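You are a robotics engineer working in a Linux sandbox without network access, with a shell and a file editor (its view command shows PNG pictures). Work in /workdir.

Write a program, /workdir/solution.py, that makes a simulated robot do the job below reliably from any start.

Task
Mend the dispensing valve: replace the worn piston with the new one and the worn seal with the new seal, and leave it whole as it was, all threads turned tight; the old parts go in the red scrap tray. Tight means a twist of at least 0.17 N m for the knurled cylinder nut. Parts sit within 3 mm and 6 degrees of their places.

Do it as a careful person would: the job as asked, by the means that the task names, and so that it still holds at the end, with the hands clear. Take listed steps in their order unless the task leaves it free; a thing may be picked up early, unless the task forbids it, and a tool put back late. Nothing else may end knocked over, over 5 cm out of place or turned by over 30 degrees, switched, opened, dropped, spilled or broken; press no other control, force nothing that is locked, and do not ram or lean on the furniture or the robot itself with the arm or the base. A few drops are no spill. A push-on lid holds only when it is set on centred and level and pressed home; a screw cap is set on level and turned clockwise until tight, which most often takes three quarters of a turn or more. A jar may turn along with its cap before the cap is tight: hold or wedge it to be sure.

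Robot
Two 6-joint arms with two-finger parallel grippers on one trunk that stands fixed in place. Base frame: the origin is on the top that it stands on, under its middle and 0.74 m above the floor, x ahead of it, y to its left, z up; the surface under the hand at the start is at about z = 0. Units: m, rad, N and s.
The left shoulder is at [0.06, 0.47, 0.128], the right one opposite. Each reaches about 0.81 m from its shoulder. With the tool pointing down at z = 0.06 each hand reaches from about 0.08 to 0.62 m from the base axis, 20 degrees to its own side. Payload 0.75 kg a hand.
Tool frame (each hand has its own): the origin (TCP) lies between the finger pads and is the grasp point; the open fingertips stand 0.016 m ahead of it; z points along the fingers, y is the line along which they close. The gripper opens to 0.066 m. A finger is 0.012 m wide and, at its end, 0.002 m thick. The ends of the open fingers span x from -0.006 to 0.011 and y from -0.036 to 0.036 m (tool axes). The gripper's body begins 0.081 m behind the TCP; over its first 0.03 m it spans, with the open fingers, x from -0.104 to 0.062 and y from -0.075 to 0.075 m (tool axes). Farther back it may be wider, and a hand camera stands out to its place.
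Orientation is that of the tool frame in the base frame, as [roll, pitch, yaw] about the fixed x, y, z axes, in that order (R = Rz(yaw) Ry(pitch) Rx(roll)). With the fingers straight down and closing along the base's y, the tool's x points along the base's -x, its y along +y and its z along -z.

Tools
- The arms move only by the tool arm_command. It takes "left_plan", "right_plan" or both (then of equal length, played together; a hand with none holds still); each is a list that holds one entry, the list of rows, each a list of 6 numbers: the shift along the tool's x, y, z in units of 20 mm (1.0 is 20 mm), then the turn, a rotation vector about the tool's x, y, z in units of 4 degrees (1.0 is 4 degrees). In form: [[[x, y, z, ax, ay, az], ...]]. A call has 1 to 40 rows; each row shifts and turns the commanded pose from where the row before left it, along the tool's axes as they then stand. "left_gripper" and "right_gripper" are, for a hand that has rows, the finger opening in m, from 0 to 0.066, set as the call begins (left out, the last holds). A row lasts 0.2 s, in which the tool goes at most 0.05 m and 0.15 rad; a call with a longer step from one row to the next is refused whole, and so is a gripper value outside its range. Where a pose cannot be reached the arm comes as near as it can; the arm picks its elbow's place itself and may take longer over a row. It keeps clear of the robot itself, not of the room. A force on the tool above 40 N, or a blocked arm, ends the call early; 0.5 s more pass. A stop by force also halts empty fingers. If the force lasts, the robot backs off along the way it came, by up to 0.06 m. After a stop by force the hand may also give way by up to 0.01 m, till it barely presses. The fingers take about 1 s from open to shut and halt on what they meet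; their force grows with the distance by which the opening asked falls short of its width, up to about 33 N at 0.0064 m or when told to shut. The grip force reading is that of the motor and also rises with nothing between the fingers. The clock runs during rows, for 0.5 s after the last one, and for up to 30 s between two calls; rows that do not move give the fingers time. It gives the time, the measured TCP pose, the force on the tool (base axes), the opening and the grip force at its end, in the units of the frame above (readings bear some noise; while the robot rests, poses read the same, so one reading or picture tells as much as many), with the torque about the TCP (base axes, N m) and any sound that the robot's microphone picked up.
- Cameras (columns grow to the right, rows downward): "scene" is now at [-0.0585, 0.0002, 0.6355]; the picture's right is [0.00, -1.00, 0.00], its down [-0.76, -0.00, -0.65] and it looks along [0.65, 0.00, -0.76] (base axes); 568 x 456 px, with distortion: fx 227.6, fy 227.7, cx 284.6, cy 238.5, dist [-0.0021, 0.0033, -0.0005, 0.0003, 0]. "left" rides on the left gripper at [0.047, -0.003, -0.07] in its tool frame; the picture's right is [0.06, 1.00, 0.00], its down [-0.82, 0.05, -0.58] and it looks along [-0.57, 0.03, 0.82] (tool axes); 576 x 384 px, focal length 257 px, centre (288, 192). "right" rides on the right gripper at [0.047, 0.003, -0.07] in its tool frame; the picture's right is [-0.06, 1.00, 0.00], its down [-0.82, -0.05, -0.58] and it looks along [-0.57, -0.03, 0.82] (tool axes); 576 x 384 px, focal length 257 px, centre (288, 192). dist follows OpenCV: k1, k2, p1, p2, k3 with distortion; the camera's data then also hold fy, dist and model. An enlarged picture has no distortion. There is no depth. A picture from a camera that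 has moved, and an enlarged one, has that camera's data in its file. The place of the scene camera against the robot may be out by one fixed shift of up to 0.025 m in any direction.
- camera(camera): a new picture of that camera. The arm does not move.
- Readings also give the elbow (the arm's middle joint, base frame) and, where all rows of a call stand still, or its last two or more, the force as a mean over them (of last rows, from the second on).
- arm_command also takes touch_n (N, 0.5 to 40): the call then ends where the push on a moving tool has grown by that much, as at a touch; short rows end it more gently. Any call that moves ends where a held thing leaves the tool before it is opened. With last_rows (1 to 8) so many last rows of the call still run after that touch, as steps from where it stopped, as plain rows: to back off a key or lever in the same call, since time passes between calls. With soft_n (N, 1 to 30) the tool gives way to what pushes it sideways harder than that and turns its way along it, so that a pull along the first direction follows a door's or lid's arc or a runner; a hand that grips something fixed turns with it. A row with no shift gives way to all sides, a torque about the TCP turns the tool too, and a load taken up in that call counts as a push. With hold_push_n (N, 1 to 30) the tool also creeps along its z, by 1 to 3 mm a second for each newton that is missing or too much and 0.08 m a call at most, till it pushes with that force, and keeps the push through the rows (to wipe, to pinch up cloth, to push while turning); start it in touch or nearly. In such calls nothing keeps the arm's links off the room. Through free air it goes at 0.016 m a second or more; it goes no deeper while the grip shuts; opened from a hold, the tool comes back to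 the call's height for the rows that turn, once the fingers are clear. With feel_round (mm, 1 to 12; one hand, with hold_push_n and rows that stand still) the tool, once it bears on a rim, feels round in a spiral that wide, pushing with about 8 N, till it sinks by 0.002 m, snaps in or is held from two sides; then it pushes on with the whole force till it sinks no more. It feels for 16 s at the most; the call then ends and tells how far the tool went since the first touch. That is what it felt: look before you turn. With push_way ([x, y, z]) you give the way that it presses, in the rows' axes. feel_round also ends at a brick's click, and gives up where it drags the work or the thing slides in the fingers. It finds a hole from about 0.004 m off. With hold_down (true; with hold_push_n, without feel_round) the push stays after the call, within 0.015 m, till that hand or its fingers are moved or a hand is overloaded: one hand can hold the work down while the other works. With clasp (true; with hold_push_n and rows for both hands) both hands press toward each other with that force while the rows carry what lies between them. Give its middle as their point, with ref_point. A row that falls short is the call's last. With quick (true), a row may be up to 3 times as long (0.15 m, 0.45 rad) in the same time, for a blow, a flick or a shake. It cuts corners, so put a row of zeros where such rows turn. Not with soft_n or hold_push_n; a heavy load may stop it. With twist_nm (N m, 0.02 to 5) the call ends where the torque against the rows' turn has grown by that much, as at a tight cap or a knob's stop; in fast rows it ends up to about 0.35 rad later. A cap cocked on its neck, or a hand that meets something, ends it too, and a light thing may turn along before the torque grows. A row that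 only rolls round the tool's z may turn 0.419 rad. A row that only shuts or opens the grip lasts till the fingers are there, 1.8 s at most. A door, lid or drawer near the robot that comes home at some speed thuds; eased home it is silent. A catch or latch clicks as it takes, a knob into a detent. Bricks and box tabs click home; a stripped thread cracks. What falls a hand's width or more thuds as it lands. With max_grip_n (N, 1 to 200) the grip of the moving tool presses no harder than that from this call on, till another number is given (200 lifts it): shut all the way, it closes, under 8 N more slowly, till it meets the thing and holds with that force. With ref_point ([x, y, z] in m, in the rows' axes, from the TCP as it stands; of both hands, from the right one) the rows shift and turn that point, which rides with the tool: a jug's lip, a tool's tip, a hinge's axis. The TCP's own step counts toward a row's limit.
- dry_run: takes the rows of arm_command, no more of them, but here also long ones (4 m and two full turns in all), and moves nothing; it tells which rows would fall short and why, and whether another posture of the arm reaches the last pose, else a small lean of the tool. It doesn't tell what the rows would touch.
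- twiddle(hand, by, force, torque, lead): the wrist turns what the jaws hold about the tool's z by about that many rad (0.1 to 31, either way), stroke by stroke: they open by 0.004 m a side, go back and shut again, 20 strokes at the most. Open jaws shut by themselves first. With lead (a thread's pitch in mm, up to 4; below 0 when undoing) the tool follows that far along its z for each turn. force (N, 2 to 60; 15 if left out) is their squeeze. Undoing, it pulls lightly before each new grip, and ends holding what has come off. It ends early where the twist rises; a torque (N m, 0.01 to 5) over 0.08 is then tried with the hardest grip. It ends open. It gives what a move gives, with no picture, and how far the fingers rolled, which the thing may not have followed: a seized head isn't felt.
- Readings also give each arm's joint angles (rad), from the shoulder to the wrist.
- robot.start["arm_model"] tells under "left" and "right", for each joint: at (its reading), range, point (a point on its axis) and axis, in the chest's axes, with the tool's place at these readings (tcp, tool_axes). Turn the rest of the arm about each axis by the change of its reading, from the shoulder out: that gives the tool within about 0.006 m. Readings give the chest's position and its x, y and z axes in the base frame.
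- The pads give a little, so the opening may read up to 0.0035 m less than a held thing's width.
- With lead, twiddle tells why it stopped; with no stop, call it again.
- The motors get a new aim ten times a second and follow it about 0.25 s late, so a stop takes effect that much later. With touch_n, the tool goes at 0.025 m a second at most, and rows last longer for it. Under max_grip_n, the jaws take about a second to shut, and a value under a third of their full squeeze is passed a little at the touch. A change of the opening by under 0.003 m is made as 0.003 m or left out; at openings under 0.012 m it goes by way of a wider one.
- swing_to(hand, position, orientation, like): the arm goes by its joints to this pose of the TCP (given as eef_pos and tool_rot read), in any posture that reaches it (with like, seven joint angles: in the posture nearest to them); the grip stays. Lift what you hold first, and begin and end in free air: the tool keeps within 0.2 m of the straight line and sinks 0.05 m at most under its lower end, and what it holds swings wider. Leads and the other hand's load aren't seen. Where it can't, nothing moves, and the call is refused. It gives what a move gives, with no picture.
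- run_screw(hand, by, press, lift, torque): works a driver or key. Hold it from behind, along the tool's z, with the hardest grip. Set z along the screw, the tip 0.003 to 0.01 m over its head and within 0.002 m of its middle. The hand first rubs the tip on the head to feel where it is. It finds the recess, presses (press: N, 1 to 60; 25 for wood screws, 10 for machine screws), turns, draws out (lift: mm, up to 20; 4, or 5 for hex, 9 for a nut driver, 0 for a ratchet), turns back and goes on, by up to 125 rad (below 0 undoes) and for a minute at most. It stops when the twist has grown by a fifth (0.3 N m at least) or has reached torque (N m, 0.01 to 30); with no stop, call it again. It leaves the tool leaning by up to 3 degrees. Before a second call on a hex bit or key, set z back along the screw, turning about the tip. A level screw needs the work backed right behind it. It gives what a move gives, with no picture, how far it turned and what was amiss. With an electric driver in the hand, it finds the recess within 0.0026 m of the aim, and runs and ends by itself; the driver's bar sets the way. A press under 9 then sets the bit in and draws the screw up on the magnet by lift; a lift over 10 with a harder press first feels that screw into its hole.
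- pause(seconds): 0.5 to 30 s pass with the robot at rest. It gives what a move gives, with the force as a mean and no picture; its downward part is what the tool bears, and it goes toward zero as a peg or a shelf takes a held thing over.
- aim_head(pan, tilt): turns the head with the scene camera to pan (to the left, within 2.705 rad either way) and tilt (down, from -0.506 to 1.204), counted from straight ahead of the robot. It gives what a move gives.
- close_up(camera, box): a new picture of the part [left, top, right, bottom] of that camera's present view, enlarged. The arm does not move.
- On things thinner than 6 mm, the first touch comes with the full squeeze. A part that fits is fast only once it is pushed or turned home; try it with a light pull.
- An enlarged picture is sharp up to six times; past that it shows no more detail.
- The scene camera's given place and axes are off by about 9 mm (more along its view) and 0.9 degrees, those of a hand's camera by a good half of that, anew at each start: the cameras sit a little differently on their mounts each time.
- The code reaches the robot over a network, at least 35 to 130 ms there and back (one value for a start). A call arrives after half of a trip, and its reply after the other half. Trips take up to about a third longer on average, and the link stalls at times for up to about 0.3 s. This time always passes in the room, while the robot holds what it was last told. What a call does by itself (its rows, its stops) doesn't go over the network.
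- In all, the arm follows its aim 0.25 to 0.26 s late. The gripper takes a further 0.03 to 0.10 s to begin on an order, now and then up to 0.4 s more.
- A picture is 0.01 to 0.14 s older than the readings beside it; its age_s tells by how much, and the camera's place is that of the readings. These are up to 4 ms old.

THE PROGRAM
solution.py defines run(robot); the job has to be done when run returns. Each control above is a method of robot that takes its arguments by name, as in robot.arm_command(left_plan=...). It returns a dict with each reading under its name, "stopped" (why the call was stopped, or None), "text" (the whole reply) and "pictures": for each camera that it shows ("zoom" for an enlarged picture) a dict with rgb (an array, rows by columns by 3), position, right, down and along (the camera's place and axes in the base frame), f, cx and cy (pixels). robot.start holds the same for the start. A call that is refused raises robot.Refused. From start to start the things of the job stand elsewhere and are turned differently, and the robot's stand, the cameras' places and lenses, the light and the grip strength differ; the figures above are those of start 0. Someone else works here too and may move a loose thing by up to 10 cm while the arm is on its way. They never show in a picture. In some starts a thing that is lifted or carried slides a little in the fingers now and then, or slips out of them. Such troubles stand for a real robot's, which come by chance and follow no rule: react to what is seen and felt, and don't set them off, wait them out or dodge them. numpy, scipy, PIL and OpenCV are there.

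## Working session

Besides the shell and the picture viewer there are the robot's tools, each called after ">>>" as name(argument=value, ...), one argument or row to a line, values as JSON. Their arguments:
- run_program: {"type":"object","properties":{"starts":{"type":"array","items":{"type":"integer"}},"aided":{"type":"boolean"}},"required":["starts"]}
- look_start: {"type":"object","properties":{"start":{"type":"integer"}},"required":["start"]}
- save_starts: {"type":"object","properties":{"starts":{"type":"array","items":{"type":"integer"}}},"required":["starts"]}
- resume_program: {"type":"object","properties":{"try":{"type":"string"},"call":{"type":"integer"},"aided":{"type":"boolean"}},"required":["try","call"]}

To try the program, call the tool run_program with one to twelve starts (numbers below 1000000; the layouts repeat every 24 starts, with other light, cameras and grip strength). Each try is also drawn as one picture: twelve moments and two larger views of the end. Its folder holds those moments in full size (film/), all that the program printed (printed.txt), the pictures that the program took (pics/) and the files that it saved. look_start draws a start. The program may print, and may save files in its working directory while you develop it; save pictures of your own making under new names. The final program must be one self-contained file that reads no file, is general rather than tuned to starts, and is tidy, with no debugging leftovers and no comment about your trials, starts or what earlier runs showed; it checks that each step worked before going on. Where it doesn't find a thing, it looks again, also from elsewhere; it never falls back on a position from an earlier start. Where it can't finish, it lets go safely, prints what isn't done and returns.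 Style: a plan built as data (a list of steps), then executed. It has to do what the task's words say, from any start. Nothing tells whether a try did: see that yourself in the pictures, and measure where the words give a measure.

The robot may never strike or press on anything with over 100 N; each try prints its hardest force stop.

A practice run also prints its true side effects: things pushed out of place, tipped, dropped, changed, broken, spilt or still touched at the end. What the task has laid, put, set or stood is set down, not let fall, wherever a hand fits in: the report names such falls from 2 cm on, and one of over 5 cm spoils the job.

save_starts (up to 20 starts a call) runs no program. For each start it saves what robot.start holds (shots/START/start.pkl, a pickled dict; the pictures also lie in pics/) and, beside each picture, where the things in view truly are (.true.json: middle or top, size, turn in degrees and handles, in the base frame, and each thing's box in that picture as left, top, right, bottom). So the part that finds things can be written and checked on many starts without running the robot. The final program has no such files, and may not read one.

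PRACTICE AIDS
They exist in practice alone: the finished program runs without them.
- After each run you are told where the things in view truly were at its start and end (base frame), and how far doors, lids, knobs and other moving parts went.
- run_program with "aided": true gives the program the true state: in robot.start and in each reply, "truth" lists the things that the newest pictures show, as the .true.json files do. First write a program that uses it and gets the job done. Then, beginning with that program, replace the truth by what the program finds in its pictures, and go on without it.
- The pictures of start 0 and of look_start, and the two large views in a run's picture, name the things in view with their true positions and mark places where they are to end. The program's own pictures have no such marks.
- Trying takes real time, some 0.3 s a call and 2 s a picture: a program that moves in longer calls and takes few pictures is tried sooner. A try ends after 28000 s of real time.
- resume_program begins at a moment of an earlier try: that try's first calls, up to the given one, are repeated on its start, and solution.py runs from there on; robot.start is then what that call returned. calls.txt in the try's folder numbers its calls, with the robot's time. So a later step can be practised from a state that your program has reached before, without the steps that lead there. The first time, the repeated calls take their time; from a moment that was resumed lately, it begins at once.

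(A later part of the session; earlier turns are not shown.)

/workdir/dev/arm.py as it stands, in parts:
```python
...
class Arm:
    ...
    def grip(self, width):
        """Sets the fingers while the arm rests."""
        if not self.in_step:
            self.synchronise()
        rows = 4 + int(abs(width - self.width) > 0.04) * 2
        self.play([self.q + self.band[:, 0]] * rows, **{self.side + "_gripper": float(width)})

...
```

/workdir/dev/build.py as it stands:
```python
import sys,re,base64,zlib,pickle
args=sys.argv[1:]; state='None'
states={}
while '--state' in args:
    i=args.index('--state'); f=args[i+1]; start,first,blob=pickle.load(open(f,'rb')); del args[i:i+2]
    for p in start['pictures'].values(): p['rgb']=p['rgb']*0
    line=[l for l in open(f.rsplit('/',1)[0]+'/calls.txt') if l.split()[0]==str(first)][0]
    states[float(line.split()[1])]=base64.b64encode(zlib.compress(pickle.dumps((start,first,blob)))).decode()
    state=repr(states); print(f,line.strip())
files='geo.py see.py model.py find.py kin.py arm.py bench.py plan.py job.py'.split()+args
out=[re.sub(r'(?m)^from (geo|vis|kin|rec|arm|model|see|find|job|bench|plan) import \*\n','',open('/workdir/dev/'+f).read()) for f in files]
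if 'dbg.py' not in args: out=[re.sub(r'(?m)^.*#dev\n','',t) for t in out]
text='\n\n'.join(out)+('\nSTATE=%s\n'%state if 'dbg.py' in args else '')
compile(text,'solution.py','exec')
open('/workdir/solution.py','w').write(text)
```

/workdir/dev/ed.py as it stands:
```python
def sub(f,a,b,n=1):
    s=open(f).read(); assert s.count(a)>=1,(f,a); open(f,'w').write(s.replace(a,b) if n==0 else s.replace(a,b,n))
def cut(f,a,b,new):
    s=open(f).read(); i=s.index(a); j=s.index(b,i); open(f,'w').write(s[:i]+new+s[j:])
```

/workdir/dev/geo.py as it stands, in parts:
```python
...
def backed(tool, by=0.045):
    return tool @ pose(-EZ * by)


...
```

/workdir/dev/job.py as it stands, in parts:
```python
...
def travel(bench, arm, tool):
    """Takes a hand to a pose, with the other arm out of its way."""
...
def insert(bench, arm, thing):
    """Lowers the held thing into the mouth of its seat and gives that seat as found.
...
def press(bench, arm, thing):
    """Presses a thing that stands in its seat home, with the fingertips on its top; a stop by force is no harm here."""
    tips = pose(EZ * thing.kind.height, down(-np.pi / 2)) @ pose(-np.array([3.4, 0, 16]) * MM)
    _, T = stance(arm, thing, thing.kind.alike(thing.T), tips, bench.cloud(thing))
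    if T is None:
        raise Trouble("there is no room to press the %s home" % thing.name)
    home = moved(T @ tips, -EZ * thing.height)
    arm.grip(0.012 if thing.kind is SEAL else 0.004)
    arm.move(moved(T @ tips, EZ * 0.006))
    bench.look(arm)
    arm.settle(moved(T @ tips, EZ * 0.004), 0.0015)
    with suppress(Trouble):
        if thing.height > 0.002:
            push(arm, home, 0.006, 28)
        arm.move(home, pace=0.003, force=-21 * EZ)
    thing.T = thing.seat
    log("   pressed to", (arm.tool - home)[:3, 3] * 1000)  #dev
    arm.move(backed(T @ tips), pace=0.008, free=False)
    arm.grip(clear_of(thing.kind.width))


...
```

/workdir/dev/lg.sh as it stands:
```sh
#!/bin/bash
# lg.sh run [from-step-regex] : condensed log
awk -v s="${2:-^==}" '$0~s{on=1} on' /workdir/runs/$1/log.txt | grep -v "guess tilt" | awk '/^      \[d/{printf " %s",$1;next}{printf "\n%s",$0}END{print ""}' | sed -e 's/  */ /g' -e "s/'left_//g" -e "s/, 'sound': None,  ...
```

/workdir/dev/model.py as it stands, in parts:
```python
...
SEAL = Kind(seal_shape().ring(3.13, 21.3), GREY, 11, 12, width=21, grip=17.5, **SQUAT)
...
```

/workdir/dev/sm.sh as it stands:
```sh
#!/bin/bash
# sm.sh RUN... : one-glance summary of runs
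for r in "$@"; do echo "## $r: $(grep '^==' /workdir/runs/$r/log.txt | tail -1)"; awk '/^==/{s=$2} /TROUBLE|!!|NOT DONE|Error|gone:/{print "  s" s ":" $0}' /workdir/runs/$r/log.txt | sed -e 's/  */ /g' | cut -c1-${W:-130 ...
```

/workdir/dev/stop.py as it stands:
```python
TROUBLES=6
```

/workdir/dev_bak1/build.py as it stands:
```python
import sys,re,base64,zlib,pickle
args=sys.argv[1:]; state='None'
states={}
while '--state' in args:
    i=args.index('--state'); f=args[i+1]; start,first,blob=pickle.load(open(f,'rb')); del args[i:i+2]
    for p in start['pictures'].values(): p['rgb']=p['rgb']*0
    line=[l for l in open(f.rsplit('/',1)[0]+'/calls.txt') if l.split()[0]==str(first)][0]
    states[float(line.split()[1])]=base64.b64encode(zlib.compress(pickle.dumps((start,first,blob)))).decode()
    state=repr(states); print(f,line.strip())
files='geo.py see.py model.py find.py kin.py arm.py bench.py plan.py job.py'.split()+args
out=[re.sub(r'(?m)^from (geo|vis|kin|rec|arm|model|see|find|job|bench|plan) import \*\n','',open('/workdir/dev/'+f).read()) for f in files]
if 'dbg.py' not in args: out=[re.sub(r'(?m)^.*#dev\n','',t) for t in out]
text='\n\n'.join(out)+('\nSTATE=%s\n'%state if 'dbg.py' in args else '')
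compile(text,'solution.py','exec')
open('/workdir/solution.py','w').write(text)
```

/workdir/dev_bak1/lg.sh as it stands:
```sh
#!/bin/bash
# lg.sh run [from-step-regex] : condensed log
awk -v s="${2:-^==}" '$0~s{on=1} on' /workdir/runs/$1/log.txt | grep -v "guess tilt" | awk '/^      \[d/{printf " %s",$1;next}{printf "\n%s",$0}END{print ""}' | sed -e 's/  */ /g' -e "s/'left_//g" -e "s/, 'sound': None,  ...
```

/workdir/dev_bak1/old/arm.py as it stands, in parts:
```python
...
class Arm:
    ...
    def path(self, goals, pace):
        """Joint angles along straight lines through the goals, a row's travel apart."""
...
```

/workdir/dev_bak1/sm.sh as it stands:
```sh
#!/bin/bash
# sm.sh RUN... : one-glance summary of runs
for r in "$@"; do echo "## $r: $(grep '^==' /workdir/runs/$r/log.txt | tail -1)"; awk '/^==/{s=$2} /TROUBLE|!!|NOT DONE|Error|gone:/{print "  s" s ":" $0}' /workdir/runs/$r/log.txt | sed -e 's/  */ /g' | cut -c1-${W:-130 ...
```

```bash
cd /workdir/dev; W=150 ./sm.sh 036_start110 036_start91 036_start93; for r in ../runs/036*; do echo "${r:8}"; grep "wound" $r/log.txt | awk '$NF>0.15' | sed 's/  */ /g' | cut -c1-150; done; for s in 91 93; do W=140 ./lg.sh 036_start$s | grep -B7 -A9 "left the tool"; echo; done
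```

```text
## 036_start110: == 16 take the hands clear call 637 t 1095
 s10: TROUBLE the new seal is not where it was | call 249
## 036_start91: == 16 take the hands clear call 628 t 1091
 s8: !! out of step [ 3.38 -10.24 4.62 24.37 14.74 -17.05] [ 8.01 -8.89 -10.69 -16.74 -4.33 30.75]
 s9: !! clock: 437.9 | left_eef_pos: [0.2399, 0.0878, 0.1285] | left_tool_rot: [-3.103, 0.068, 1.679] | left_ft_force: [-0.4, 1.8, -1.3] | left_ft_tor
 s9: TROUBLE the left arm was stopped: stopped in row 8 (left hand): the held thing left the tool; the commanded pose is now the measured one | call 2
## 036_start93: == 16 take the hands clear call 690 t 1215
 s11: TROUBLE the new piston is not where it was | call 306
 s11: !! clock: 657.4 | left_eef_pos: [0.2957, 0.0544, 0.1387] | left_tool_rot: [3.12, 0.292, 1.663] | left_ft_force: [3.7, -6.8, 3.2] | left_ft_torqu
 s11: TROUBLE the left arm was stopped: stopped in row 7 (left hand): the held thing left the tool; the commanded pose is now the measured one | call 
 s11: !! clock: 695.5 | left_eef_pos: [0.2938, 0.0406, 0.1264] | left_tool_rot: [-3.14, 0.078, 1.538] | left_ft_force: [-0.4, -1.2, 1.3] | left_ft_tor
 s14: !! out of step [ 0.84 7.47 -7.4 1.35 10.84 -2.28] [ -2.91 -27.58 -5.36 1.36 -3.02 -4.39]
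036_start110
 wound to q6 1.15 h 0.0 w 0.0204 g 33 off 1.1 15 [0.07 0.13 0.13 0.08 0.09 0.06 0.09 0.25 0.27 0.28 0.3 0.28] max 0.30
 wound to q6 1.30 h 0.2 w 0.0207 g 33 off 0.8 11 [0. 0.06 0.03 0.03 0.04 0.04 0.07 0.22 0.28 0.2 0.22 0.19] max 0.28
036_start111
 wound to q6 1.11 h 0.1 w 0.0207 g 25 off 3.3 12 [0.06 0.04 0.04 0.04 0.07 0.09 0.04 0.23 0.26 0.27 0.23 0.23] max 0.27
 wound to q6 1.30 h 0.2 w 0.0208 g 25 off 2.5 11 [0. 0.04 0.07 0.06 0.07 0.05 0.09 0.25 0.27 0.24 0.26 0.21] max 0.27
036_start90
 wound to q6 1.27 h 0.8 w 0.0205 g 33 off 0.5 12 [0.04 0.03 0.02 0.04 0.04 0.04 0.14 0.16 0.2 0.21 0.25 0.27] max 0.27
 wound to q6 -0.59 h 0.4 w 0.0201 g 33 off 4.0 6 [0. 0. 0. 0. 0. 0. 0.28 0.23 0.24 0.06 0.12 0.12] max 0.28
 wound to q6 1.48 h 0.0 w 0.0205 g 34 off 0.5 11 [ 0. 0.03 0.01 0.03 -0.01 0.05 0.15 0.24 0.22 0.25 0.28 0.29] max 0.29
036_start91
 wound to q6 1.10 h 0.6 w 0.0209 g 28 off 2.2 12 [ 0.06 0.03 -0.02 0.05 0.03 0.03 0.09 0.26 0.26 0.24 0.22 0.24] max 0.26
 wound to q6 1.49 h 0.6 w 0.0205 g 28 off 1.0 14 [0.05 0.01 0.12 0.04 0.04 0.15 0.16 0.21 0.23 0.23 0.22 0.29] max 0.29
036_start93
 wound to q6 1.11 h 0.3 w 0.0203 g 33 off 1.2 12 [ 0.04 -0. 0.02 0.07 0.04 0.04 0.09 0.21 0.27 0.28 0.29 0.31] max 0.31
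 wound to q6 -0.48 h 1.0 w 0.0203 g 34 off 0.4 2 [0. 0. 0. 0. 0. 0. 0. 0. 0.34 0.34] max 0.34
 wound to q6 1.38 h 1.1 w 0.0203 g 33 off 1.3 13 [0.05 0.03 0.06 0.02 0.17 0.17 0.02 0.11 0.16 0.19 0.22 0.27] max 0.27
036_start94
 wound to q6 1.13 h 0.1 w 0.0205 g 33 off 2.1 12 [-0.01 0.03 0.01 0.03 0.03 -0. 0.06 0.2 0.26 0.31 0.29 0.28] max 0.31
 wound to q6 1.33 h 0.0 w 0.0204 g 33 off 1.5 15 [0.02 0.08 0.12 0.07 0.03 0.1 0.06 0.23 0.21 0.22 0.25 0.28] max 0.28
 look share 0.75 n 280 [ 0.53 0.31 -0.4 -1.86 -0.04 0.11] [d076]
 measure worn seal share 0.95 n 160 [ 0.04 0.49 -0.37 24.8 -3.02 0.01] [d077]
 move t 430 miss [ 2.09 2.01 -0.67 0.05 -0.23 -0.19] w 0.0353 F [3.6, -5.0, 3.2]
 look share 0.78 n 304 [-0.22 0.35 0.06 -0.52 -0.03 -0.11] [d078]
 move t 432 miss [-0.67 2.07 -1.17 4.14 1.43 -0.89] w 0.0353 F [-2.1, 4.6, -1.2]
 move t 434 miss [-0.18 -1.38 -0.1 6.13 2.44 -2.82] w 0.0353 F [-0.6, 1.8, -0.8]
 !! clock: 437.9 | left_eef_pos: [0.2399, 0.0878, 0.1285] | left_tool_rot: [-3.103, 0.068, 1.679] | left_ft_force: [-0.4, 1.8, -1.3] | left_
 TROUBLE the left arm was stopped: stopped in row 8 (left hand): the held thing left the tool; the commanded pose is now the measured one | 
 move t 444 miss [-0.88 0.84 -7.91 12.25 7.99 2.73] w 0.0338 F [0.1, 0.9, -4.4] [d079]
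 tray amiss 0 of 17460 [d080]
 tray amiss 0 of 17460 [d081]
 tray amiss 0 of 17460
 travel t 448 miss [-0.76 -0.56 1.54 1.19 0.15 -2.75] q [ 1.1 0.2 1.62 0.07 1.26 -0.39]
 look share 0.71 n 272 [ 0.36 -0.27 0.08 0.33 -0.02 0.13] [d082]
 measure worn seal share 0.84 n 329 [-0.64 1.2 8.38 70.27 2.15 0.02] [d083]
 move t 451 miss [ 1.13 -0.89 2.87 -3.22 -0.73 -0.97] w 0.0338 F [2.2, -2.8, 2.5]
 look share 0.61 n 306 [-0.21 0.29 -0.11 -0.6 -0.71 1.26] [d084]

 pushed with 21 [-0.7 1.3 2.64]
 move t 648 miss [-0.89 0.93 0.83 1.89 -0.29 -5.98] w 0.0324 F [0.1, 3.8, 9.9]
 pushed with 21 [-0.89 0.93 -0.17]
 move t 652 miss [-1.02 0.27 0.57 -1.94 -2.61 -0.43] w 0.0472 F [-0.7, -2.1, -1.6]
 look share 0.68 n 377 [ 0. -0.13 -0.03 0. -0.04 0.01] [d110]
 measure new piston share 0.80 n 452 [ 0.13 0.32 4.4 -21.19 6.11 0. ] [d111]
 !! clock: 657.4 | left_eef_pos: [0.2957, 0.0544, 0.1387] | left_tool_rot: [3.12, 0.292, 1.663] | left_ft_force: [3.7, -6.8, 3.2] | left_ft_
 TROUBLE the left arm was stopped: stopped in row 7 (left hand): the held thing left the tool; the commanded pose is now the measured one | 
 move t 662 miss [ 1.18 1.43 -6.84 16.36 8.34 6.45] w 0.0335 F [1.3, -2.9, -2.1]
 travel t 666 miss [-0.53 -2.09 1.76 -4.58 -3.4 -9.73] q [ 1.06 0.43 1.22 0.04 1.44 -0.55]
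 look share 0.81 n 385 [-0.19 -0.84 0.25 18.07 0.36 3.71] [d112]
 measure new piston share 0.96 n 534 [-0.14 0.12 0.12 -7.31 6.28 0. ] [d113]
 move t 670 miss [-1.02 0.98 -1.53 2.91 5.43 4.31] w 0.0035 F [-0.1, -0.2, -0.7]
 look share 0.78 n 295 [-0.01 0.23 0.45 -2.48 -2.81 -1.1 ] [d114]
 move t 675 miss [ 0.16 -0.82 3.34 -5.39 -4.74 -2.13] w 0.0035 F [3.7, -5.5, 13.0]
 pushed with 0 [ 0.16 -0.82 6.72]
 move t 679 miss [-0.46 0.08 2.76 -8.66 -0.93 0.99] w 0.0035 F [-4.2, 4.7, 5.2]
```

```bash
cd /workdir/dev; W=140 ./lg.sh 036_start93 | grep -A22 "pushed with 0 \[ 0.16" | grep -v "move t"; for s in 90 93; do W=140 ./lg.sh 036_start$s '^== 15' | grep -v "move t\|travel\|tray\|trimmed\|measure"; done
```

```text
 pushed with 0 [ 0.16 -0.82 6.72]
 pushed with 7 [-0.46 0.08 5.48]
 pushed with 14 [-0.04 -0.73 2.78]
 pushed with 14 [-0.28 -0.23 2.83]
 pushed with 21 [-0.47 -0.19 2.74]
 !! clock: 695.5 | left_eef_pos: [0.2938, 0.0406, 0.1264] | left_tool_rot: [-3.14, 0.078, 1.538] | left_ft_force: [-0.4, -1.2, 1.3] | left_f
 pressed to [-0.31 -0.28 2.95]
 look share 0.89 n 371 [-0.04 0.44 -0.46 -7.7 -0.26 2.19] [d115]
 measure new piston share 0.95 n 539 [ 0.12 -0.01 -0.11 0.54 0. -0. ] [d116]
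== 12 fit the spring call 364 t 701 [d117]
 tray amiss 0 of 16641
 travel t 709 miss [-1.73 0.59 -0.56 5.44 4.52 -0.66] q [ 1.21 -0.11 2.27 0.04 0.94 0.12]
 sight spring sure 1.24 [ 0.14 -0.11 0.43] [d118]
 measure spring share 0.95 n 213 [-0.37 -0.52 0.26 10.53 6.77 0.02] [d119]
 measure spring share 0.95 n 129 [ 0.86 -0.09 -0.2 -12.86 -9.15 -0.02] [d120]

== 15 screw the left nut tight call 505 t 915 [d143]
 sight left nut sure 1.10 [-1.14 -0.01 0.38] [d144]
 look share 0.76 n 288 [ 0.14 0.39 -0.4 -6.75 -2.3 -0.17] [d147]
 sunk to [0.89 0. 6.37] rim 9.3 tilt [ 6.71 -19.47]
 run down: height 5.9 twist -0.008
 run down: height 4.8 twist 0.022
 run down: height 3.8 twist 0.041
 run down: height 2.8 twist 0.056
 run down: height 1.9 twist -0.015
 wound to q6 -2.54 h 1.0 w 0.0208 g 34 off 0.8 27 [ 0.04 0.05 0.04 0.05 0.03 -0.01 0.01 0.04 0.03 0.05 0.03 0.07] max 0.07
 wound to q6 -2.55 h 0.2 w 0.0205 g 33 off 0.5 27 [ 0.03 0.01 0.03 -0.01 -0.02 0.04 -0. 0.03 0.02 0.01 0. 0.02] max 0.06
 wound to q6 1.48 h 0.0 w 0.0205 g 34 off 0.5 11 [ 0. 0.03 0.01 0.03 -0.01 0.05 0.15 0.24 0.22 0.25 0.28 0.29] max 0.29
 look share 0.68 n 350 [-0.36 -0.48 0.61 2.35 -2.49 2.05] [d156]
== 16 take the hands clear call 632 t 1089

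== 15 screw the left nut tight call 581 t 1049 [d156]
 sight left nut sure 1.13 [-0.24 0.44 0.62] [d157]
 look share 0.85 n 287 [-0.07 -0.42 0.19 -0.59 -2.44 -0.2 ] [d160]
 sunk to [-0.52 0.36 7.27] rim 9.3 tilt [ 8.53 -18.71]
 run down: height 6.8 twist 0.050
 run down: height 6.0 twist 0.028
 run down: height 4.9 twist 0.075
 run down: height 4.0 twist 0.053
 run down: height 3.1 twist 0.006
 run down: height 2.2 twist 0.028
 wound to q6 -2.56 h 1.4 w 0.0207 g 33 off 0.3 27 [ 0.02 0.06 0.04 -0.01 0.06 0.02 0.01 0.06 0.02 0.03 0.07 0.03] max 0.07
 wound to q6 1.38 h 1.1 w 0.0203 g 33 off 1.3 13 [0.05 0.03 0.06 0.02 0.17 0.17 0.02 0.11 0.16 0.19 0.22 0.27] max 0.27
 look share 0.72 n 367 [-0.17 -0.37 -0.05 -1.32 -1.8 4.04] [d169]
== 16 take the hands clear call 690 t 1215
```

```bash
cd /workdir/dev; cat > /tmp/e.py <<'E'
import sys; sys.path.insert(0,'/workdir/dev')
from ed import *
sub('job.py','''    arm.grip(0.012 if thing.kind is SEAL else 0.004)
''','''    travel(bench, arm, backed(T @ tips))
    arm.grip(0.012 if thing.kind is SEAL else 0.004)
''')
E
python3 /tmp/e.py; python3 build.py dbg.py stop.py; rm -rf ../dev_bak2; cp -r ../dev ../dev_bak2; df -h /workdir | tail -1; du -sh ../runs
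```

```text
/dev/vda        252G  6.5G   75G   9% /
4.9G	../runs
```

>>> run_program(
  starts=[96,98,101,102,104,105,107,116,119,99],
)

```text
start 96: the program ran to its end; ended at 1182 s after 676 calls; force stops 0; side effects: none; picture: runs/037_start96/film.png
truly, at the start (base frame, m): new seal middle [0.4, 0.055, 0.011], turned -91.0 degrees; new piston middle [0.194, -0.207, 0.024], turned -102.0 degrees; blue air cylinder middle [0.3, 0.05, 0.098], turned -90.0 degrees; knurled cylinder nut middle [0.3, 0.079, 0.131], turned -90.0 degrees; knurled cylinder nut middle [0.3, 0.021, 0.131], turned -90.0 degrees; scrap top [0.3, 0.315, 0.004], turned -90.0 degrees; red scrap tray middle [0.3, 0.315, 0.014], turned -90.0 degrees; black valve coil middle [0.251, -0.385, 0.016], turned -90.0 degrees; blue valve coil middle [0.343, -0.385, 0.016], turned -90.0 degrees; manifold bar middle [0.272, -0.6, 0.035], turned -90.0 degrees; knurled coil nut middle [0.435, -0.466, 0.007], turned -90.0 degrees; blue valve coil middle [0.251, -0.323, 0.016], turned -90.0 degrees; black valve coil middle [0.343, -0.323, 0.016], turned -90.0 degrees; knurled coil nut middle [0.435, -0.408, 0.007], turned -90.0 degrees; knurled coil nut middle [0.435, -0.35, 0.007], turned -90.0 degrees; valve leaflet middle [0.616, 0.097, 0.133], turned -90.0 degrees
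truly, at the end (base frame, m): blue air cylinder middle [0.3, 0.051, 0.098], turned -90.0 degrees; knurled cylinder nut middle [0.3, 0.079, 0.131], turned -35.0 degrees; knurled cylinder nut middle [0.3, 0.021, 0.131], turned 11.0 degrees; worn piston middle [0.284, 0.301, 0.017], turned 30.0 degrees; worn seal middle [0.338, 0.316, 0.015], turned 0.0 degrees; scrap top [0.3, 0.315, 0.004], turned -90.0 degrees; black valve coil middle [0.251, -0.385, 0.016], turned -90.0 degrees; blue valve coil middle [0.343, -0.385, 0.016], turned -90.0 degrees; manifold bar middle [0.272, -0.6, 0.035], turned -90.0 degrees; blue valve coil middle [0.251, -0.323, 0.016], turned -90.0 degrees; knurled coil nut middle [0.435, -0.466, 0.007], turned -90.0 degrees; black valve coil middle [0.343, -0.323, 0.016], turned -90.0 degrees; knurled coil nut middle [0.435, -0.408, 0.007], turned -90.0 degrees; red scrap tray middle [0.3, 0.315, 0.014], turned -90.0 degrees; knurled coil nut middle [0.435, -0.35, 0.007], turned -90.0 degrees; valve island leaflet middle [0.609, -0.6, 0.133], turned -90.0 degrees
Trouble: the new seal cannot be got at.

start 98: the program ran to its end; ended at 1031 s after 591 calls; force stops 0; side effects: none; picture: runs/037_start98/film.png
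truly, at the start (base frame, m): new seal middle [0.162, -0.014, 0.011], turned 50.0 degrees; new piston middle [0.038, 0.143, 0.025], turned -120.0 degrees; blue air cylinder middle [0.25, 0.15, 0.098], turned -90.0 degrees; knurled cylinder nut middle [0.25, 0.179, 0.131], turned -90.0 degrees; knurled cylinder nut middle [0.25, 0.121, 0.131], turned -90.0 degrees; scrap top [0.25, 0.415, 0.004], turned -90.0 degrees; manifold bar middle [0.222, -0.5, 0.035], turned -90.0 degrees; knurled coil nut middle [0.385, -0.366, 0.007], turned -90.0 degrees; valve island leaflet middle [0.559, -0.5, 0.133], turned -90.0 degrees; blue valve coil middle [0.293, -0.285, 0.016], turned -90.0 degrees; knurled coil nut middle [0.385, -0.308, 0.007], turned -90.0 degrees; red scrap tray middle [0.25, 0.415, 0.014], turned -90.0 degrees; black valve coil middle [0.201, -0.285, 0.016], turned -90.0 degrees; knurled coil nut middle [0.385, -0.25, 0.007], turned -90.0 degrees; black valve coil middle [0.293, -0.223, 0.016], turned -90.0 degrees; blue valve coil middle [0.201, -0.223, 0.016], turned -90.0 degrees
truly, at the end (base frame, m): blue air cylinder middle [0.25, 0.15, 0.098], turned -90.0 degrees; knurled cylinder nut middle [0.25, 0.179, 0.131], turned 20.0 degrees; knurled cylinder nut middle [0.25, 0.121, 0.131], turned 11.0 degrees; worn piston middle [0.252, 0.405, 0.017], turned 46.0 degrees; worn seal middle [0.211, 0.416, 0.015], turned 0.0 degrees; scrap top [0.251, 0.414, 0.004], turned -90.0 degrees; manifold bar middle [0.222, -0.5, 0.035], turned -90.0 degrees; red scrap tray middle [0.251, 0.414, 0.014], turned -90.0 degrees; knurled coil nut middle [0.385, -0.366, 0.007], turned -90.0 degrees; valve island leaflet middle [0.559, -0.5, 0.133], turned -90.0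 degrees; blue valve coil middle [0.293, -0.285, 0.016], turned -90.0 degrees; knurled coil nut middle [0.385, -0.308, 0.007], turned -90.0 degrees; black valve coil middle [0.201, -0.285, 0.016], turned -90.0 degrees; knurled coil nut middle [0.385, -0.25, 0.007], turned -90.0 degrees; black valve coil middle [0.293, -0.223, 0.016], turned -90.0 degrees; blue valve coil middle [0.201, -0.223, 0.016], turned -90.0 degrees

start 101: the program ran to its end; ended at 1136 s after 673 calls; force stops 1, the hardest at 40 N; side effects: none; picture: runs/037_start101/film.png
truly, at the start (base frame, m): new seal middle [0.195, 0.091, 0.011], turned 108.0 degrees; new piston middle [0.481, -0.107, 0.029], turned -14.0 degrees; blue air cylinder middle [0.3, 0.05, 0.098], turned -90.0 degrees; knurled cylinder nut middle [0.3, 0.079, 0.131], turned -90.0 degrees; knurled cylinder nut middle [0.3, 0.021, 0.131], turned -90.0 degrees; scrap top [0.3, 0.315, 0.004], turned -90.0 degrees; black valve coil middle [0.251, -0.385, 0.016], turned -90.0 degrees; blue valve coil middle [0.343, -0.385, 0.016], turned -90.0 degrees; manifold bar middle [0.272, -0.6, 0.035], turned -90.0 degrees; knurled coil nut middle [0.435, -0.466, 0.007], turned -90.0 degrees; red scrap tray middle [0.3, 0.315, 0.014], turned -90.0 degrees; blue valve coil middle [0.251, -0.323, 0.016], turned -90.0 degrees; black valve coil middle [0.343, -0.323, 0.016], turned -90.0 degrees; knurled coil nut middle [0.435, -0.408, 0.007], turned -90.0 degrees; knurled coil nut middle [0.435, -0.35, 0.007], turned -90.0 degrees; valve leaflet middle [0.55, 0.152, 0.133], turned -90.0 degrees
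truly, at the end (base frame, m): blue air cylinder middle [0.3, 0.05, 0.098], turned -90.0 degrees; knurled cylinder nut middle [0.3, 0.079, 0.131], turned 25.0 degrees; knurled cylinder nut middle [0.3, 0.021, 0.131], turned 10.0 degrees; worn piston middle [0.305, 0.327, 0.017], turned -146.0 degrees; worn seal middle [0.255, 0.314, 0.015], turned -1.0 degrees; scrap top [0.3, 0.315, 0.004], turned -90.0 degrees; black valve coil middle [0.251, -0.385, 0.016], turned -90.0 degrees; blue valve coil middle [0.343, -0.385, 0.016], turned -90.0 degrees; manifold bar middle [0.272, -0.6, 0.035], turned -90.0 degrees; blue valve coil middle [0.251, -0.323, 0.016], turned -90.0 degrees; knurled coil nut middle [0.435, -0.466, 0.007], turned -90.0 degrees; black valve coil middle [0.343, -0.323, 0.016], turned -90.0 degrees; red scrap tray middle [0.3, 0.315, 0.014], turned -90.0 degrees; knurled coil nut middle [0.435, -0.408, 0.007], turned -90.0 degrees; knurled coil nut middle [0.435, -0.35, 0.007], turned -90.0 degrees; valve island leaflet middle [0.609, -0.6, 0.133], turned -90.0 degrees

start 102: the program ran to its end; ended at 1026 s after 594 calls; force stops 0; side effects: none; picture: runs/037_start102/film.png
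truly, at the start (base frame, m): new seal middle [0.412, 0.054, 0.011], turned 123.0 degrees; new piston middle [0.179, -0.05, 0.017], turned 34.0 degrees; blue air cylinder middle [0.3, 0.05, 0.098], turned -90.0 degrees; knurled cylinder nut middle [0.3, 0.079, 0.131], turned -90.0 degrees; knurled cylinder nut middle [0.3, 0.021, 0.131], turned -90.0 degrees; scrap top [0.3, 0.315, 0.004], turned -90.0 degrees; red scrap tray middle [0.3, 0.315, 0.014], turned -90.0 degrees; black valve coil middle [0.251, -0.385, 0.016], turned -90.0 degrees; blue valve coil middle [0.343, -0.385, 0.016], turned -90.0 degrees; manifold bar middle [0.272, -0.6, 0.035], turned -90.0 degrees; knurled coil nut middle [0.435, -0.466, 0.007], turned -90.0 degrees; blue valve coil middle [0.251, -0.323, 0.016], turned -90.0 degrees; black valve coil middle [0.343, -0.323, 0.016], turned -90.0 degrees; knurled coil nut middle [0.435, -0.408, 0.007], turned -90.0 degrees; knurled coil nut middle [0.435, -0.35, 0.007], turned -90.0 degrees; valve island leaflet middle [0.609, -0.6, 0.133], turned -90.0 degrees
truly, at the end (base frame, m): blue air cylinder middle [0.3, 0.05, 0.098], turned -90.0 degrees; knurled cylinder nut middle [0.3, 0.079, 0.131], turned 21.0 degrees; knurled cylinder nut middle [0.3, 0.021, 0.131], turned -131.0 degrees; worn piston middle [0.304, 0.304, 0.017], turned 96.0 degrees; worn seal middle [0.259, 0.315, 0.015], turned 0.0 degrees; scrap top [0.3, 0.315, 0.004], turned -90.0 degrees; black valve coil middle [0.251, -0.385, 0.016], turned -90.0 degrees; blue valve coil middle [0.343, -0.385, 0.016], turned -90.0 degrees; manifold bar middle [0.272, -0.6, 0.035], turned -90.0 degrees; blue valve coil middle [0.251, -0.323, 0.016], turned -90.0 degrees;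 knurled coil nut middle [0.435, -0.466, 0.007], turned -90.0 degrees; black valve coil middle [0.343, -0.323, 0.016], turned -90.0 degrees; knurled coil nut middle [0.435, -0.408, 0.007], turned -90.0 degrees; red scrap tray middle [0.3, 0.315, 0.014], turned -90.0 degrees; knurled coil nut middle [0.435, -0.35, 0.007], turned -90.0 degrees; valve island leaflet middle [0.609, -0.6, 0.133], turned -90.0 degrees
Trouble: the right nut does not come away.
Trouble: the left arm was stopped: stopped in row 9 (left hand): the held thing left the tool; the commanded pose is now the measured one.
Trouble: the right nut is not where it was.

start 104: the program ran to its end; ended at 1061 s after 637 calls; force stops 0; side effects: none; picture: runs/037_start104/film.png
truly, at the start (base frame, m): new seal middle [0.268, -0.01, 0.011], turned -147.0 degrees; new piston middle [0.205, -0.001, 0.029], turned -176.0 degrees; blue air cylinder middle [0.25, 0.1, 0.098], turned -90.0 degrees; knurled cylinder nut middle [0.25, 0.129, 0.131], turned -90.0 degrees; knurled cylinder nut middle [0.25, 0.071, 0.131], turned -90.0 degrees; scrap top [0.25, 0.365, 0.004], turned -90.0 degrees; red scrap tray middle [0.25, 0.365, 0.014], turned -90.0 degrees; manifold bar middle [0.222, -0.55, 0.035], turned -90.0 degrees; knurled coil nut middle [0.385, -0.416, 0.007], turned -90.0 degrees; blue valve coil middle [0.293, -0.335, 0.016], turned -90.0 degrees; knurled coil nut middle [0.385, -0.358, 0.007], turned -90.0 degrees; black valve coil middle [0.201, -0.335, 0.016], turned -90.0 degrees; valve island leaflet middle [0.559, -0.55, 0.133], turned -90.0 degrees; black valve coil middle [0.293, -0.273, 0.016], turned -90.0 degrees; knurled coil nut middle [0.385, -0.3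, 0.007], turned -90.0 degrees; blue valve coil middle [0.201, -0.273, 0.016], turned -90.0 degrees
truly, at the end (base frame, m): blue air cylinder middle [0.25, 0.1, 0.098], turned -90.0 degrees; knurled cylinder nut middle [0.25, 0.129, 0.131], turned 23.0 degrees; knurled cylinder nut middle [0.25, 0.071, 0.131], turned 6.0 degrees; worn piston middle [0.258, 0.373, 0.017], turned -148.0 degrees; worn seal middle [0.211, 0.363, 0.015], turned 0.0 degrees; scrap top [0.25, 0.365, 0.004], turned -90.0 degrees; manifold bar middle [0.222, -0.55, 0.035], turned -90.0 degrees; knurled coil nut middle [0.385, -0.416, 0.007], turned -90.0 degrees; red scrap tray middle [0.25, 0.365, 0.014], turned -90.0 degrees; blue valve coil middle [0.293, -0.335, 0.016], turned -90.0 degrees; knurled coil nut middle [0.385, -0.358, 0.007], turned -90.0 degrees; black valve coil middle [0.201, -0.335, 0.016], turned -90.0 degrees; valve island leaflet middle [0.559, -0.55, 0.133], turned -90.0 degrees; black valve coil middle [0.293, -0.273, 0.016], turned -90.0 degrees; knurled coil nut middle [0.385, -0.3, 0.007], turned -90.0 degrees; blue valve coil middle [0.201, -0.273, 0.016], turned -90.0 degrees

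start 105: the program ran to its end; ended at 1071 s after 584 calls; force stops 0; side effects: none; picture: runs/037_start105/film.png
truly, at the start (base frame, m): new seal middle [0.222, 0.202, 0.011], turned 42.0 degrees; new piston middle [0.275, 0.013, 0.024], turned 100.0 degrees; blue air cylinder middle [0.25, 0.1, 0.098], turned -90.0 degrees; knurled cylinder nut middle [0.25, 0.129, 0.131], turned -90.0 degrees; knurled cylinder nut middle [0.25, 0.071, 0.131], turned -90.0 degrees; scrap top [0.25, 0.365, 0.004], turned -90.0 degrees; manifold bar middle [0.222, -0.55, 0.035], turned -90.0 degrees; knurled coil nut middle [0.385, -0.416, 0.007], turned -90.0 degrees; blue valve coil middle [0.293, -0.335, 0.016], turned -90.0 degrees; knurled coil nut middle [0.385, -0.358, 0.007], turned -90.0 degrees; black valve coil middle [0.201, -0.335, 0.016], turned -90.0 degrees; valve island leaflet middle [0.559, -0.55, 0.133], turned -90.0 degrees; black valve coil middle [0.293, -0.273, 0.016], turned -90.0 degrees; knurled coil nut middle [0.385, -0.3, 0.007], turned -90.0 degrees; red scrap tray middle [0.25, 0.365, 0.014], turned -90.0 degrees; blue valve coil middle [0.201, -0.273, 0.016], turned -90.0 degrees
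truly, at the end (base frame, m): blue air cylinder middle [0.25, 0.1, 0.098], turned -90.0 degrees; knurled cylinder nut middle [0.25, 0.129, 0.131], turned 25.0 degrees; knurled cylinder nut middle [0.25, 0.071, 0.131], turned 9.0 degrees; worn piston middle [0.255, 0.351, 0.017], turned 95.0 degrees; worn seal middle [0.21, 0.362, 0.015], turned 0.0 degrees; scrap top [0.25, 0.365, 0.004], turned -90.0 degrees; manifold bar middle [0.222, -0.55, 0.035], turned -90.0 degrees; red scrap tray middle [0.25, 0.365, 0.014], turned -90.0 degrees; knurled coil nut middle [0.385, -0.416, 0.007], turned -90.0 degrees; blue valve coil middle [0.293, -0.335, 0.016], turned -90.0 degrees; knurled coil nut middle [0.385, -0.358, 0.007], turned -90.0 degrees; black valve coil middle [0.201, -0.335, 0.016], turned -90.0 degrees; valve island leaflet middle [0.559, -0.55, 0.133], turned -90.0 degrees; black valve coil middle [0.293, -0.273, 0.016], turned -90.0 degrees; knurled coil nut middle [0.385, -0.3, 0.007], turned -90.0 degrees; blue valve coil middle [0.201, -0.273, 0.016], turned -90.0 degrees

start 107: the program ran to its end; ended at 1111 s after 625 calls; force stops 0; side effects: none; picture: runs/037_start107/film.png
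truly, at the start (base frame, m): new seal middle [0.384, -0.017, 0.011], turned 65.0 degrees; new piston middle [0.118, -0.053, 0.025], turned -109.0 degrees; blue air cylinder middle [0.25, 0.05, 0.098], turned -90.0 degrees; knurled cylinder nut middle [0.25, 0.079, 0.131], turned -90.0 degrees; knurled cylinder nut middle [0.25, 0.021, 0.131], turned -90.0 degrees; scrap top [0.25, 0.315, 0.004], turned -90.0 degrees; red scrap tray middle [0.25, 0.315, 0.014], turned -90.0 degrees; valve leaflet middle [0.536, 0.169, 0.133], turned -92.0 degrees; blue valve coil middle [0.293, -0.385, 0.016], turned -90.0 degrees; knurled coil nut middle [0.385, -0.466, 0.007], turned -90.0 degrees; knurled coil nut middle [0.385, -0.408, 0.007], turned -90.0 degrees; black valve coil middle [0.201, -0.385, 0.016], turned -90.0 degrees; manifold bar middle [0.222, -0.6, 0.035], turned -90.0 degrees; black valve coil middle [0.293, -0.323, 0.016], turned -90.0 degrees; knurled coil nut middle [0.385, -0.35, 0.007], turned -90.0 degrees; blue valve coil middle [0.201, -0.323, 0.016], turned -90.0 degrees
truly, at the end (base frame, m): blue air cylinder middle [0.25, 0.051, 0.098], turned 90.0 degrees; knurled cylinder nut middle [0.25, 0.079, 0.131], turned 20.0 degrees; knurled cylinder nut middle [0.25, 0.021, 0.131], turned 53.0 degrees; worn piston middle [0.257, 0.303, 0.017], turned 95.0 degrees; worn seal middle [0.212, 0.315, 0.015], turned 0.0 degrees; scrap top [0.251, 0.315, 0.004], turned -90.0 degrees; blue valve coil middle [0.293, -0.385, 0.016], turned -90.0 degrees; knurled coil nut middle [0.385, -0.466, 0.007], turned -90.0 degrees; black valve coil middle [0.201, -0.385, 0.016], turned -90.0 degrees; knurled coil nut middle [0.385, -0.408, 0.007], turned -90.0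 degrees; manifold bar middle [0.222, -0.6, 0.035], turned -90.0 degrees; black valve coil middle [0.293, -0.323, 0.016], turned -90.0 degrees; knurled coil nut middle [0.385, -0.35, 0.007], turned -90.0 degrees; red scrap tray middle [0.251, 0.315, 0.014], turned -90.0 degrees; blue valve coil middle [0.201, -0.323, 0.016], turned -90.0 degrees; valve island leaflet middle [0.559, -0.6, 0.133], turned -90.0 degrees
Trouble: the left arm was stopped: stopped in row 7 (left hand): the held thing left the tool; the commanded pose is now the measured one.
Trouble: the left arm was stopped: stopped in row 7 (left hand): the held thing left the tool; the commanded pose is now the measured one.
Trouble: the left arm was stopped: stopped in row 11 (left hand): the held thing left the tool; the commanded pose is now the measured one.

start 116: the program ran to its end; ended at 1027 s after 571 calls; force stops 0; side effects: none; picture: runs/037_start116/film.png
truly, at the start (base frame, m): new seal middle [0.14, 0.063, 0.011], turned 96.0 degrees; new piston middle [0.264, 0.19, 0.025], turned -148.0 degrees; blue air cylinder middle [0.3, 0.05, 0.098], turned -90.0 degrees; knurled cylinder nut middle [0.3, 0.079, 0.131], turned -90.0 degrees; knurled cylinder nut middle [0.3, 0.021, 0.131], turned -90.0 degrees; scrap top [0.3, 0.315, 0.004], turned -90.0 degrees; red scrap tray middle [0.3, 0.315, 0.014], turned -90.0 degrees; black valve coil middle [0.251, -0.385, 0.016], turned -90.0 degrees; blue valve coil middle [0.343, -0.385, 0.016], turned -90.0 degrees; valve leaflet middle [0.609, 0.211, 0.133], turned -88.0 degrees; manifold bar middle [0.272, -0.6, 0.035], turned -90.0 degrees; knurled coil nut middle [0.435, -0.466, 0.007], turned -90.0 degrees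; blue valve coil middle [0.251, -0.323, 0.016], turned -90.0 degrees; black valve coil middle [0.343, -0.323, 0.016], turned -90.0 degrees; knurled coil nut middle [0.435, -0.408, 0.007], turned -90.0 degrees; knurled coil nut middle [0.435, -0.35, 0.007], turned -90.0 degrees
truly, at the end (base frame, m): blue air cylinder middle [0.3, 0.05, 0.098], turned -90.0 degrees; knurled cylinder nut middle [0.3, 0.079, 0.131], turned 24.0 degrees; knurled cylinder nut middle [0.3, 0.021, 0.131], turned 13.0 degrees; worn piston middle [0.305, 0.302, 0.017], turned 96.0 degrees; worn seal middle [0.259, 0.311, 0.015], turned 0.0 degrees; scrap top [0.3, 0.315, 0.004], turned -90.0 degrees; black valve coil middle [0.251, -0.385, 0.016], turned -90.0 degrees; blue valve coil middle [0.343, -0.385, 0.016], turned -90.0 degrees; manifold bar middle [0.272, -0.6, 0.035], turned -90.0 degrees; blue valve coil middle [0.251, -0.323, 0.016], turned -90.0 degrees; knurled coil nut middle [0.435, -0.466, 0.007], turned -90.0 degrees; black valve coil middle [0.343, -0.323, 0.016], turned -90.0 degrees; knurled coil nut middle [0.435, -0.408, 0.007], turned -90.0 degrees; red scrap tray middle [0.3, 0.315, 0.014], turned -90.0 degrees; knurled coil nut middle [0.435, -0.35, 0.007], turned -90.0 degrees; valve island leaflet middle [0.609, -0.6, 0.133], turned -90.0 degrees

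start 119: the program ran to its end; ended at 1072 s after 596 calls; force stops 0; side effects: none; picture: runs/037_start119/film.png
truly, at the start (base frame, m): new seal middle [0.151, 0.076, 0.011], turned -48.0 degrees; new piston middle [0.175, -0.076, 0.025], turned -119.0 degrees; blue air cylinder middle [0.25, 0.1, 0.098], turned -90.0 degrees; knurled cylinder nut middle [0.25, 0.129, 0.131], turned -90.0 degrees; knurled cylinder nut middle [0.25, 0.071, 0.131], turned -90.0 degrees; scrap top [0.25, 0.365, 0.004], turned -90.0 degrees; red scrap tray middle [0.25, 0.365, 0.014], turned -90.0 degrees; manifold bar middle [0.222, -0.55, 0.035], turned -90.0 degrees; knurled coil nut middle [0.385, -0.416, 0.007], turned -90.0 degrees; blue valve coil middle [0.293, -0.335, 0.016], turned -90.0 degrees; knurled coil nut middle [0.385, -0.358, 0.007], turned -90.0 degrees; black valve coil middle [0.201, -0.335, 0.016], turned -90.0 degrees; valve island leaflet middle [0.559, -0.55, 0.133], turned -90.0 degrees; black valve coil middle [0.293, -0.273, 0.016], turned -90.0 degrees; knurled coil nut middle [0.385, -0.3, 0.007], turned -90.0 degrees; blue valve coil middle [0.201, -0.273, 0.016], turned -90.0 degrees
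truly, at the end (base frame, m): blue air cylinder middle [0.25, 0.1, 0.098], turned -90.0 degrees; knurled cylinder nut middle [0.25, 0.129, 0.131], turned -4.0 degrees; knurled cylinder nut middle [0.25, 0.071, 0.131], turned 9.0 degrees; worn piston middle [0.249, 0.353, 0.017], turned 47.0 degrees; worn seal middle [0.289, 0.365, 0.015], turned 1.0 degrees; scrap top [0.251, 0.364, 0.004], turned -90.0 degrees; manifold bar middle [0.222, -0.55, 0.035], turned -90.0 degrees; knurled coil nut middle [0.385, -0.416, 0.007], turned -90.0 degrees; red scrap tray middle [0.251, 0.364, 0.014], turned -90.0 degrees; blue valve coil middle [0.293, -0.335, 0.016], turned -90.0 degrees; knurled coil nut middle [0.385, -0.358, 0.007], turned -90.0 degrees; black valve coil middle [0.201, -0.335, 0.016], turned -90.0 degrees; valve island leaflet middle [0.559, -0.55, 0.133], turned -90.0 degrees; black valve coil middle [0.293, -0.273, 0.016], turned -90.0 degrees; knurled coil nut middle [0.385, -0.3, 0.007], turned -90.0 degrees; blue valve coil middle [0.201, -0.273, 0.016], turned -90.0 degrees

start 99: the program ran to its end; ended at 1105 s after 601 calls; force stops 0; side effects: none; picture: runs/037_start99/film.png
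truly, at the start (base frame, m): new seal middle [0.329, -0.226, 0.011], turned -100.0 degrees; new piston middle [0.372, 0.138, 0.029], turned -130.0 degrees; blue air cylinder middle [0.3, 0.05, 0.098], turned -90.0 degrees; knurled cylinder nut middle [0.3, 0.079, 0.131], turned -90.0 degrees; knurled cylinder nut middle [0.3, 0.021, 0.131], turned -90.0 degrees; scrap top [0.3, 0.315, 0.004], turned -90.0 degrees; red scrap tray middle [0.3, 0.315, 0.014], turned -90.0 degrees; black valve coil middle [0.251, -0.385, 0.016], turned -90.0 degrees; blue valve coil middle [0.343, -0.385, 0.016], turned -90.0 degrees; manifold bar middle [0.272, -0.6, 0.035], turned -90.0 degrees; knurled coil nut middle [0.435, -0.466, 0.007], turned -90.0 degrees; blue valve coil middle [0.251, -0.323, 0.016], turned -90.0 degrees; black valve coil middle [0.343, -0.323, 0.016], turned -90.0 degrees; knurled coil nut middle [0.435, -0.408, 0.007], turned -90.0 degrees; knurled coil nut middle [0.435, -0.35, 0.007], turned -90.0 degrees; valve island leaflet middle [0.609, -0.6, 0.133], turned -90.0 degrees
truly, at the end (base frame, m): blue air cylinder middle [0.3, 0.05, 0.098], turned -90.0 degrees; knurled cylinder nut middle [0.3, 0.079, 0.131], turned 27.0 degrees; knurled cylinder nut middle [0.3, 0.021, 0.131], turned 12.0 degrees; worn piston middle [0.285, 0.296, 0.017], turned 31.0 degrees; worn seal middle [0.336, 0.314, 0.015], turned 0.0 degrees; scrap top [0.301, 0.313, 0.004], turned -90.0 degrees; black valve coil middle [0.251, -0.385, 0.016], turned -90.0 degrees; blue valve coil middle [0.343, -0.385, 0.016], turned -90.0 degrees; manifold bar middle [0.272, -0.6, 0.035], turned -90.0 degrees; blue valve coil middle [0.251, -0.323, 0.016], turned -90.0 degrees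; knurled coil nut middle [0.435, -0.466, 0.007], turned -90.0 degrees; black valve coil middle [0.343, -0.323, 0.016], turned -90.0 degrees; red scrap tray middle [0.301, 0.313, 0.014], turned -90.0 degrees; knurled coil nut middle [0.435, -0.408, 0.007], turned -90.0 degrees; knurled coil nut middle [0.435, -0.35, 0.007], turned -90.0 degrees; valve island leaflet middle [0.609, -0.6, 0.133], turned -90.0 degrees
```

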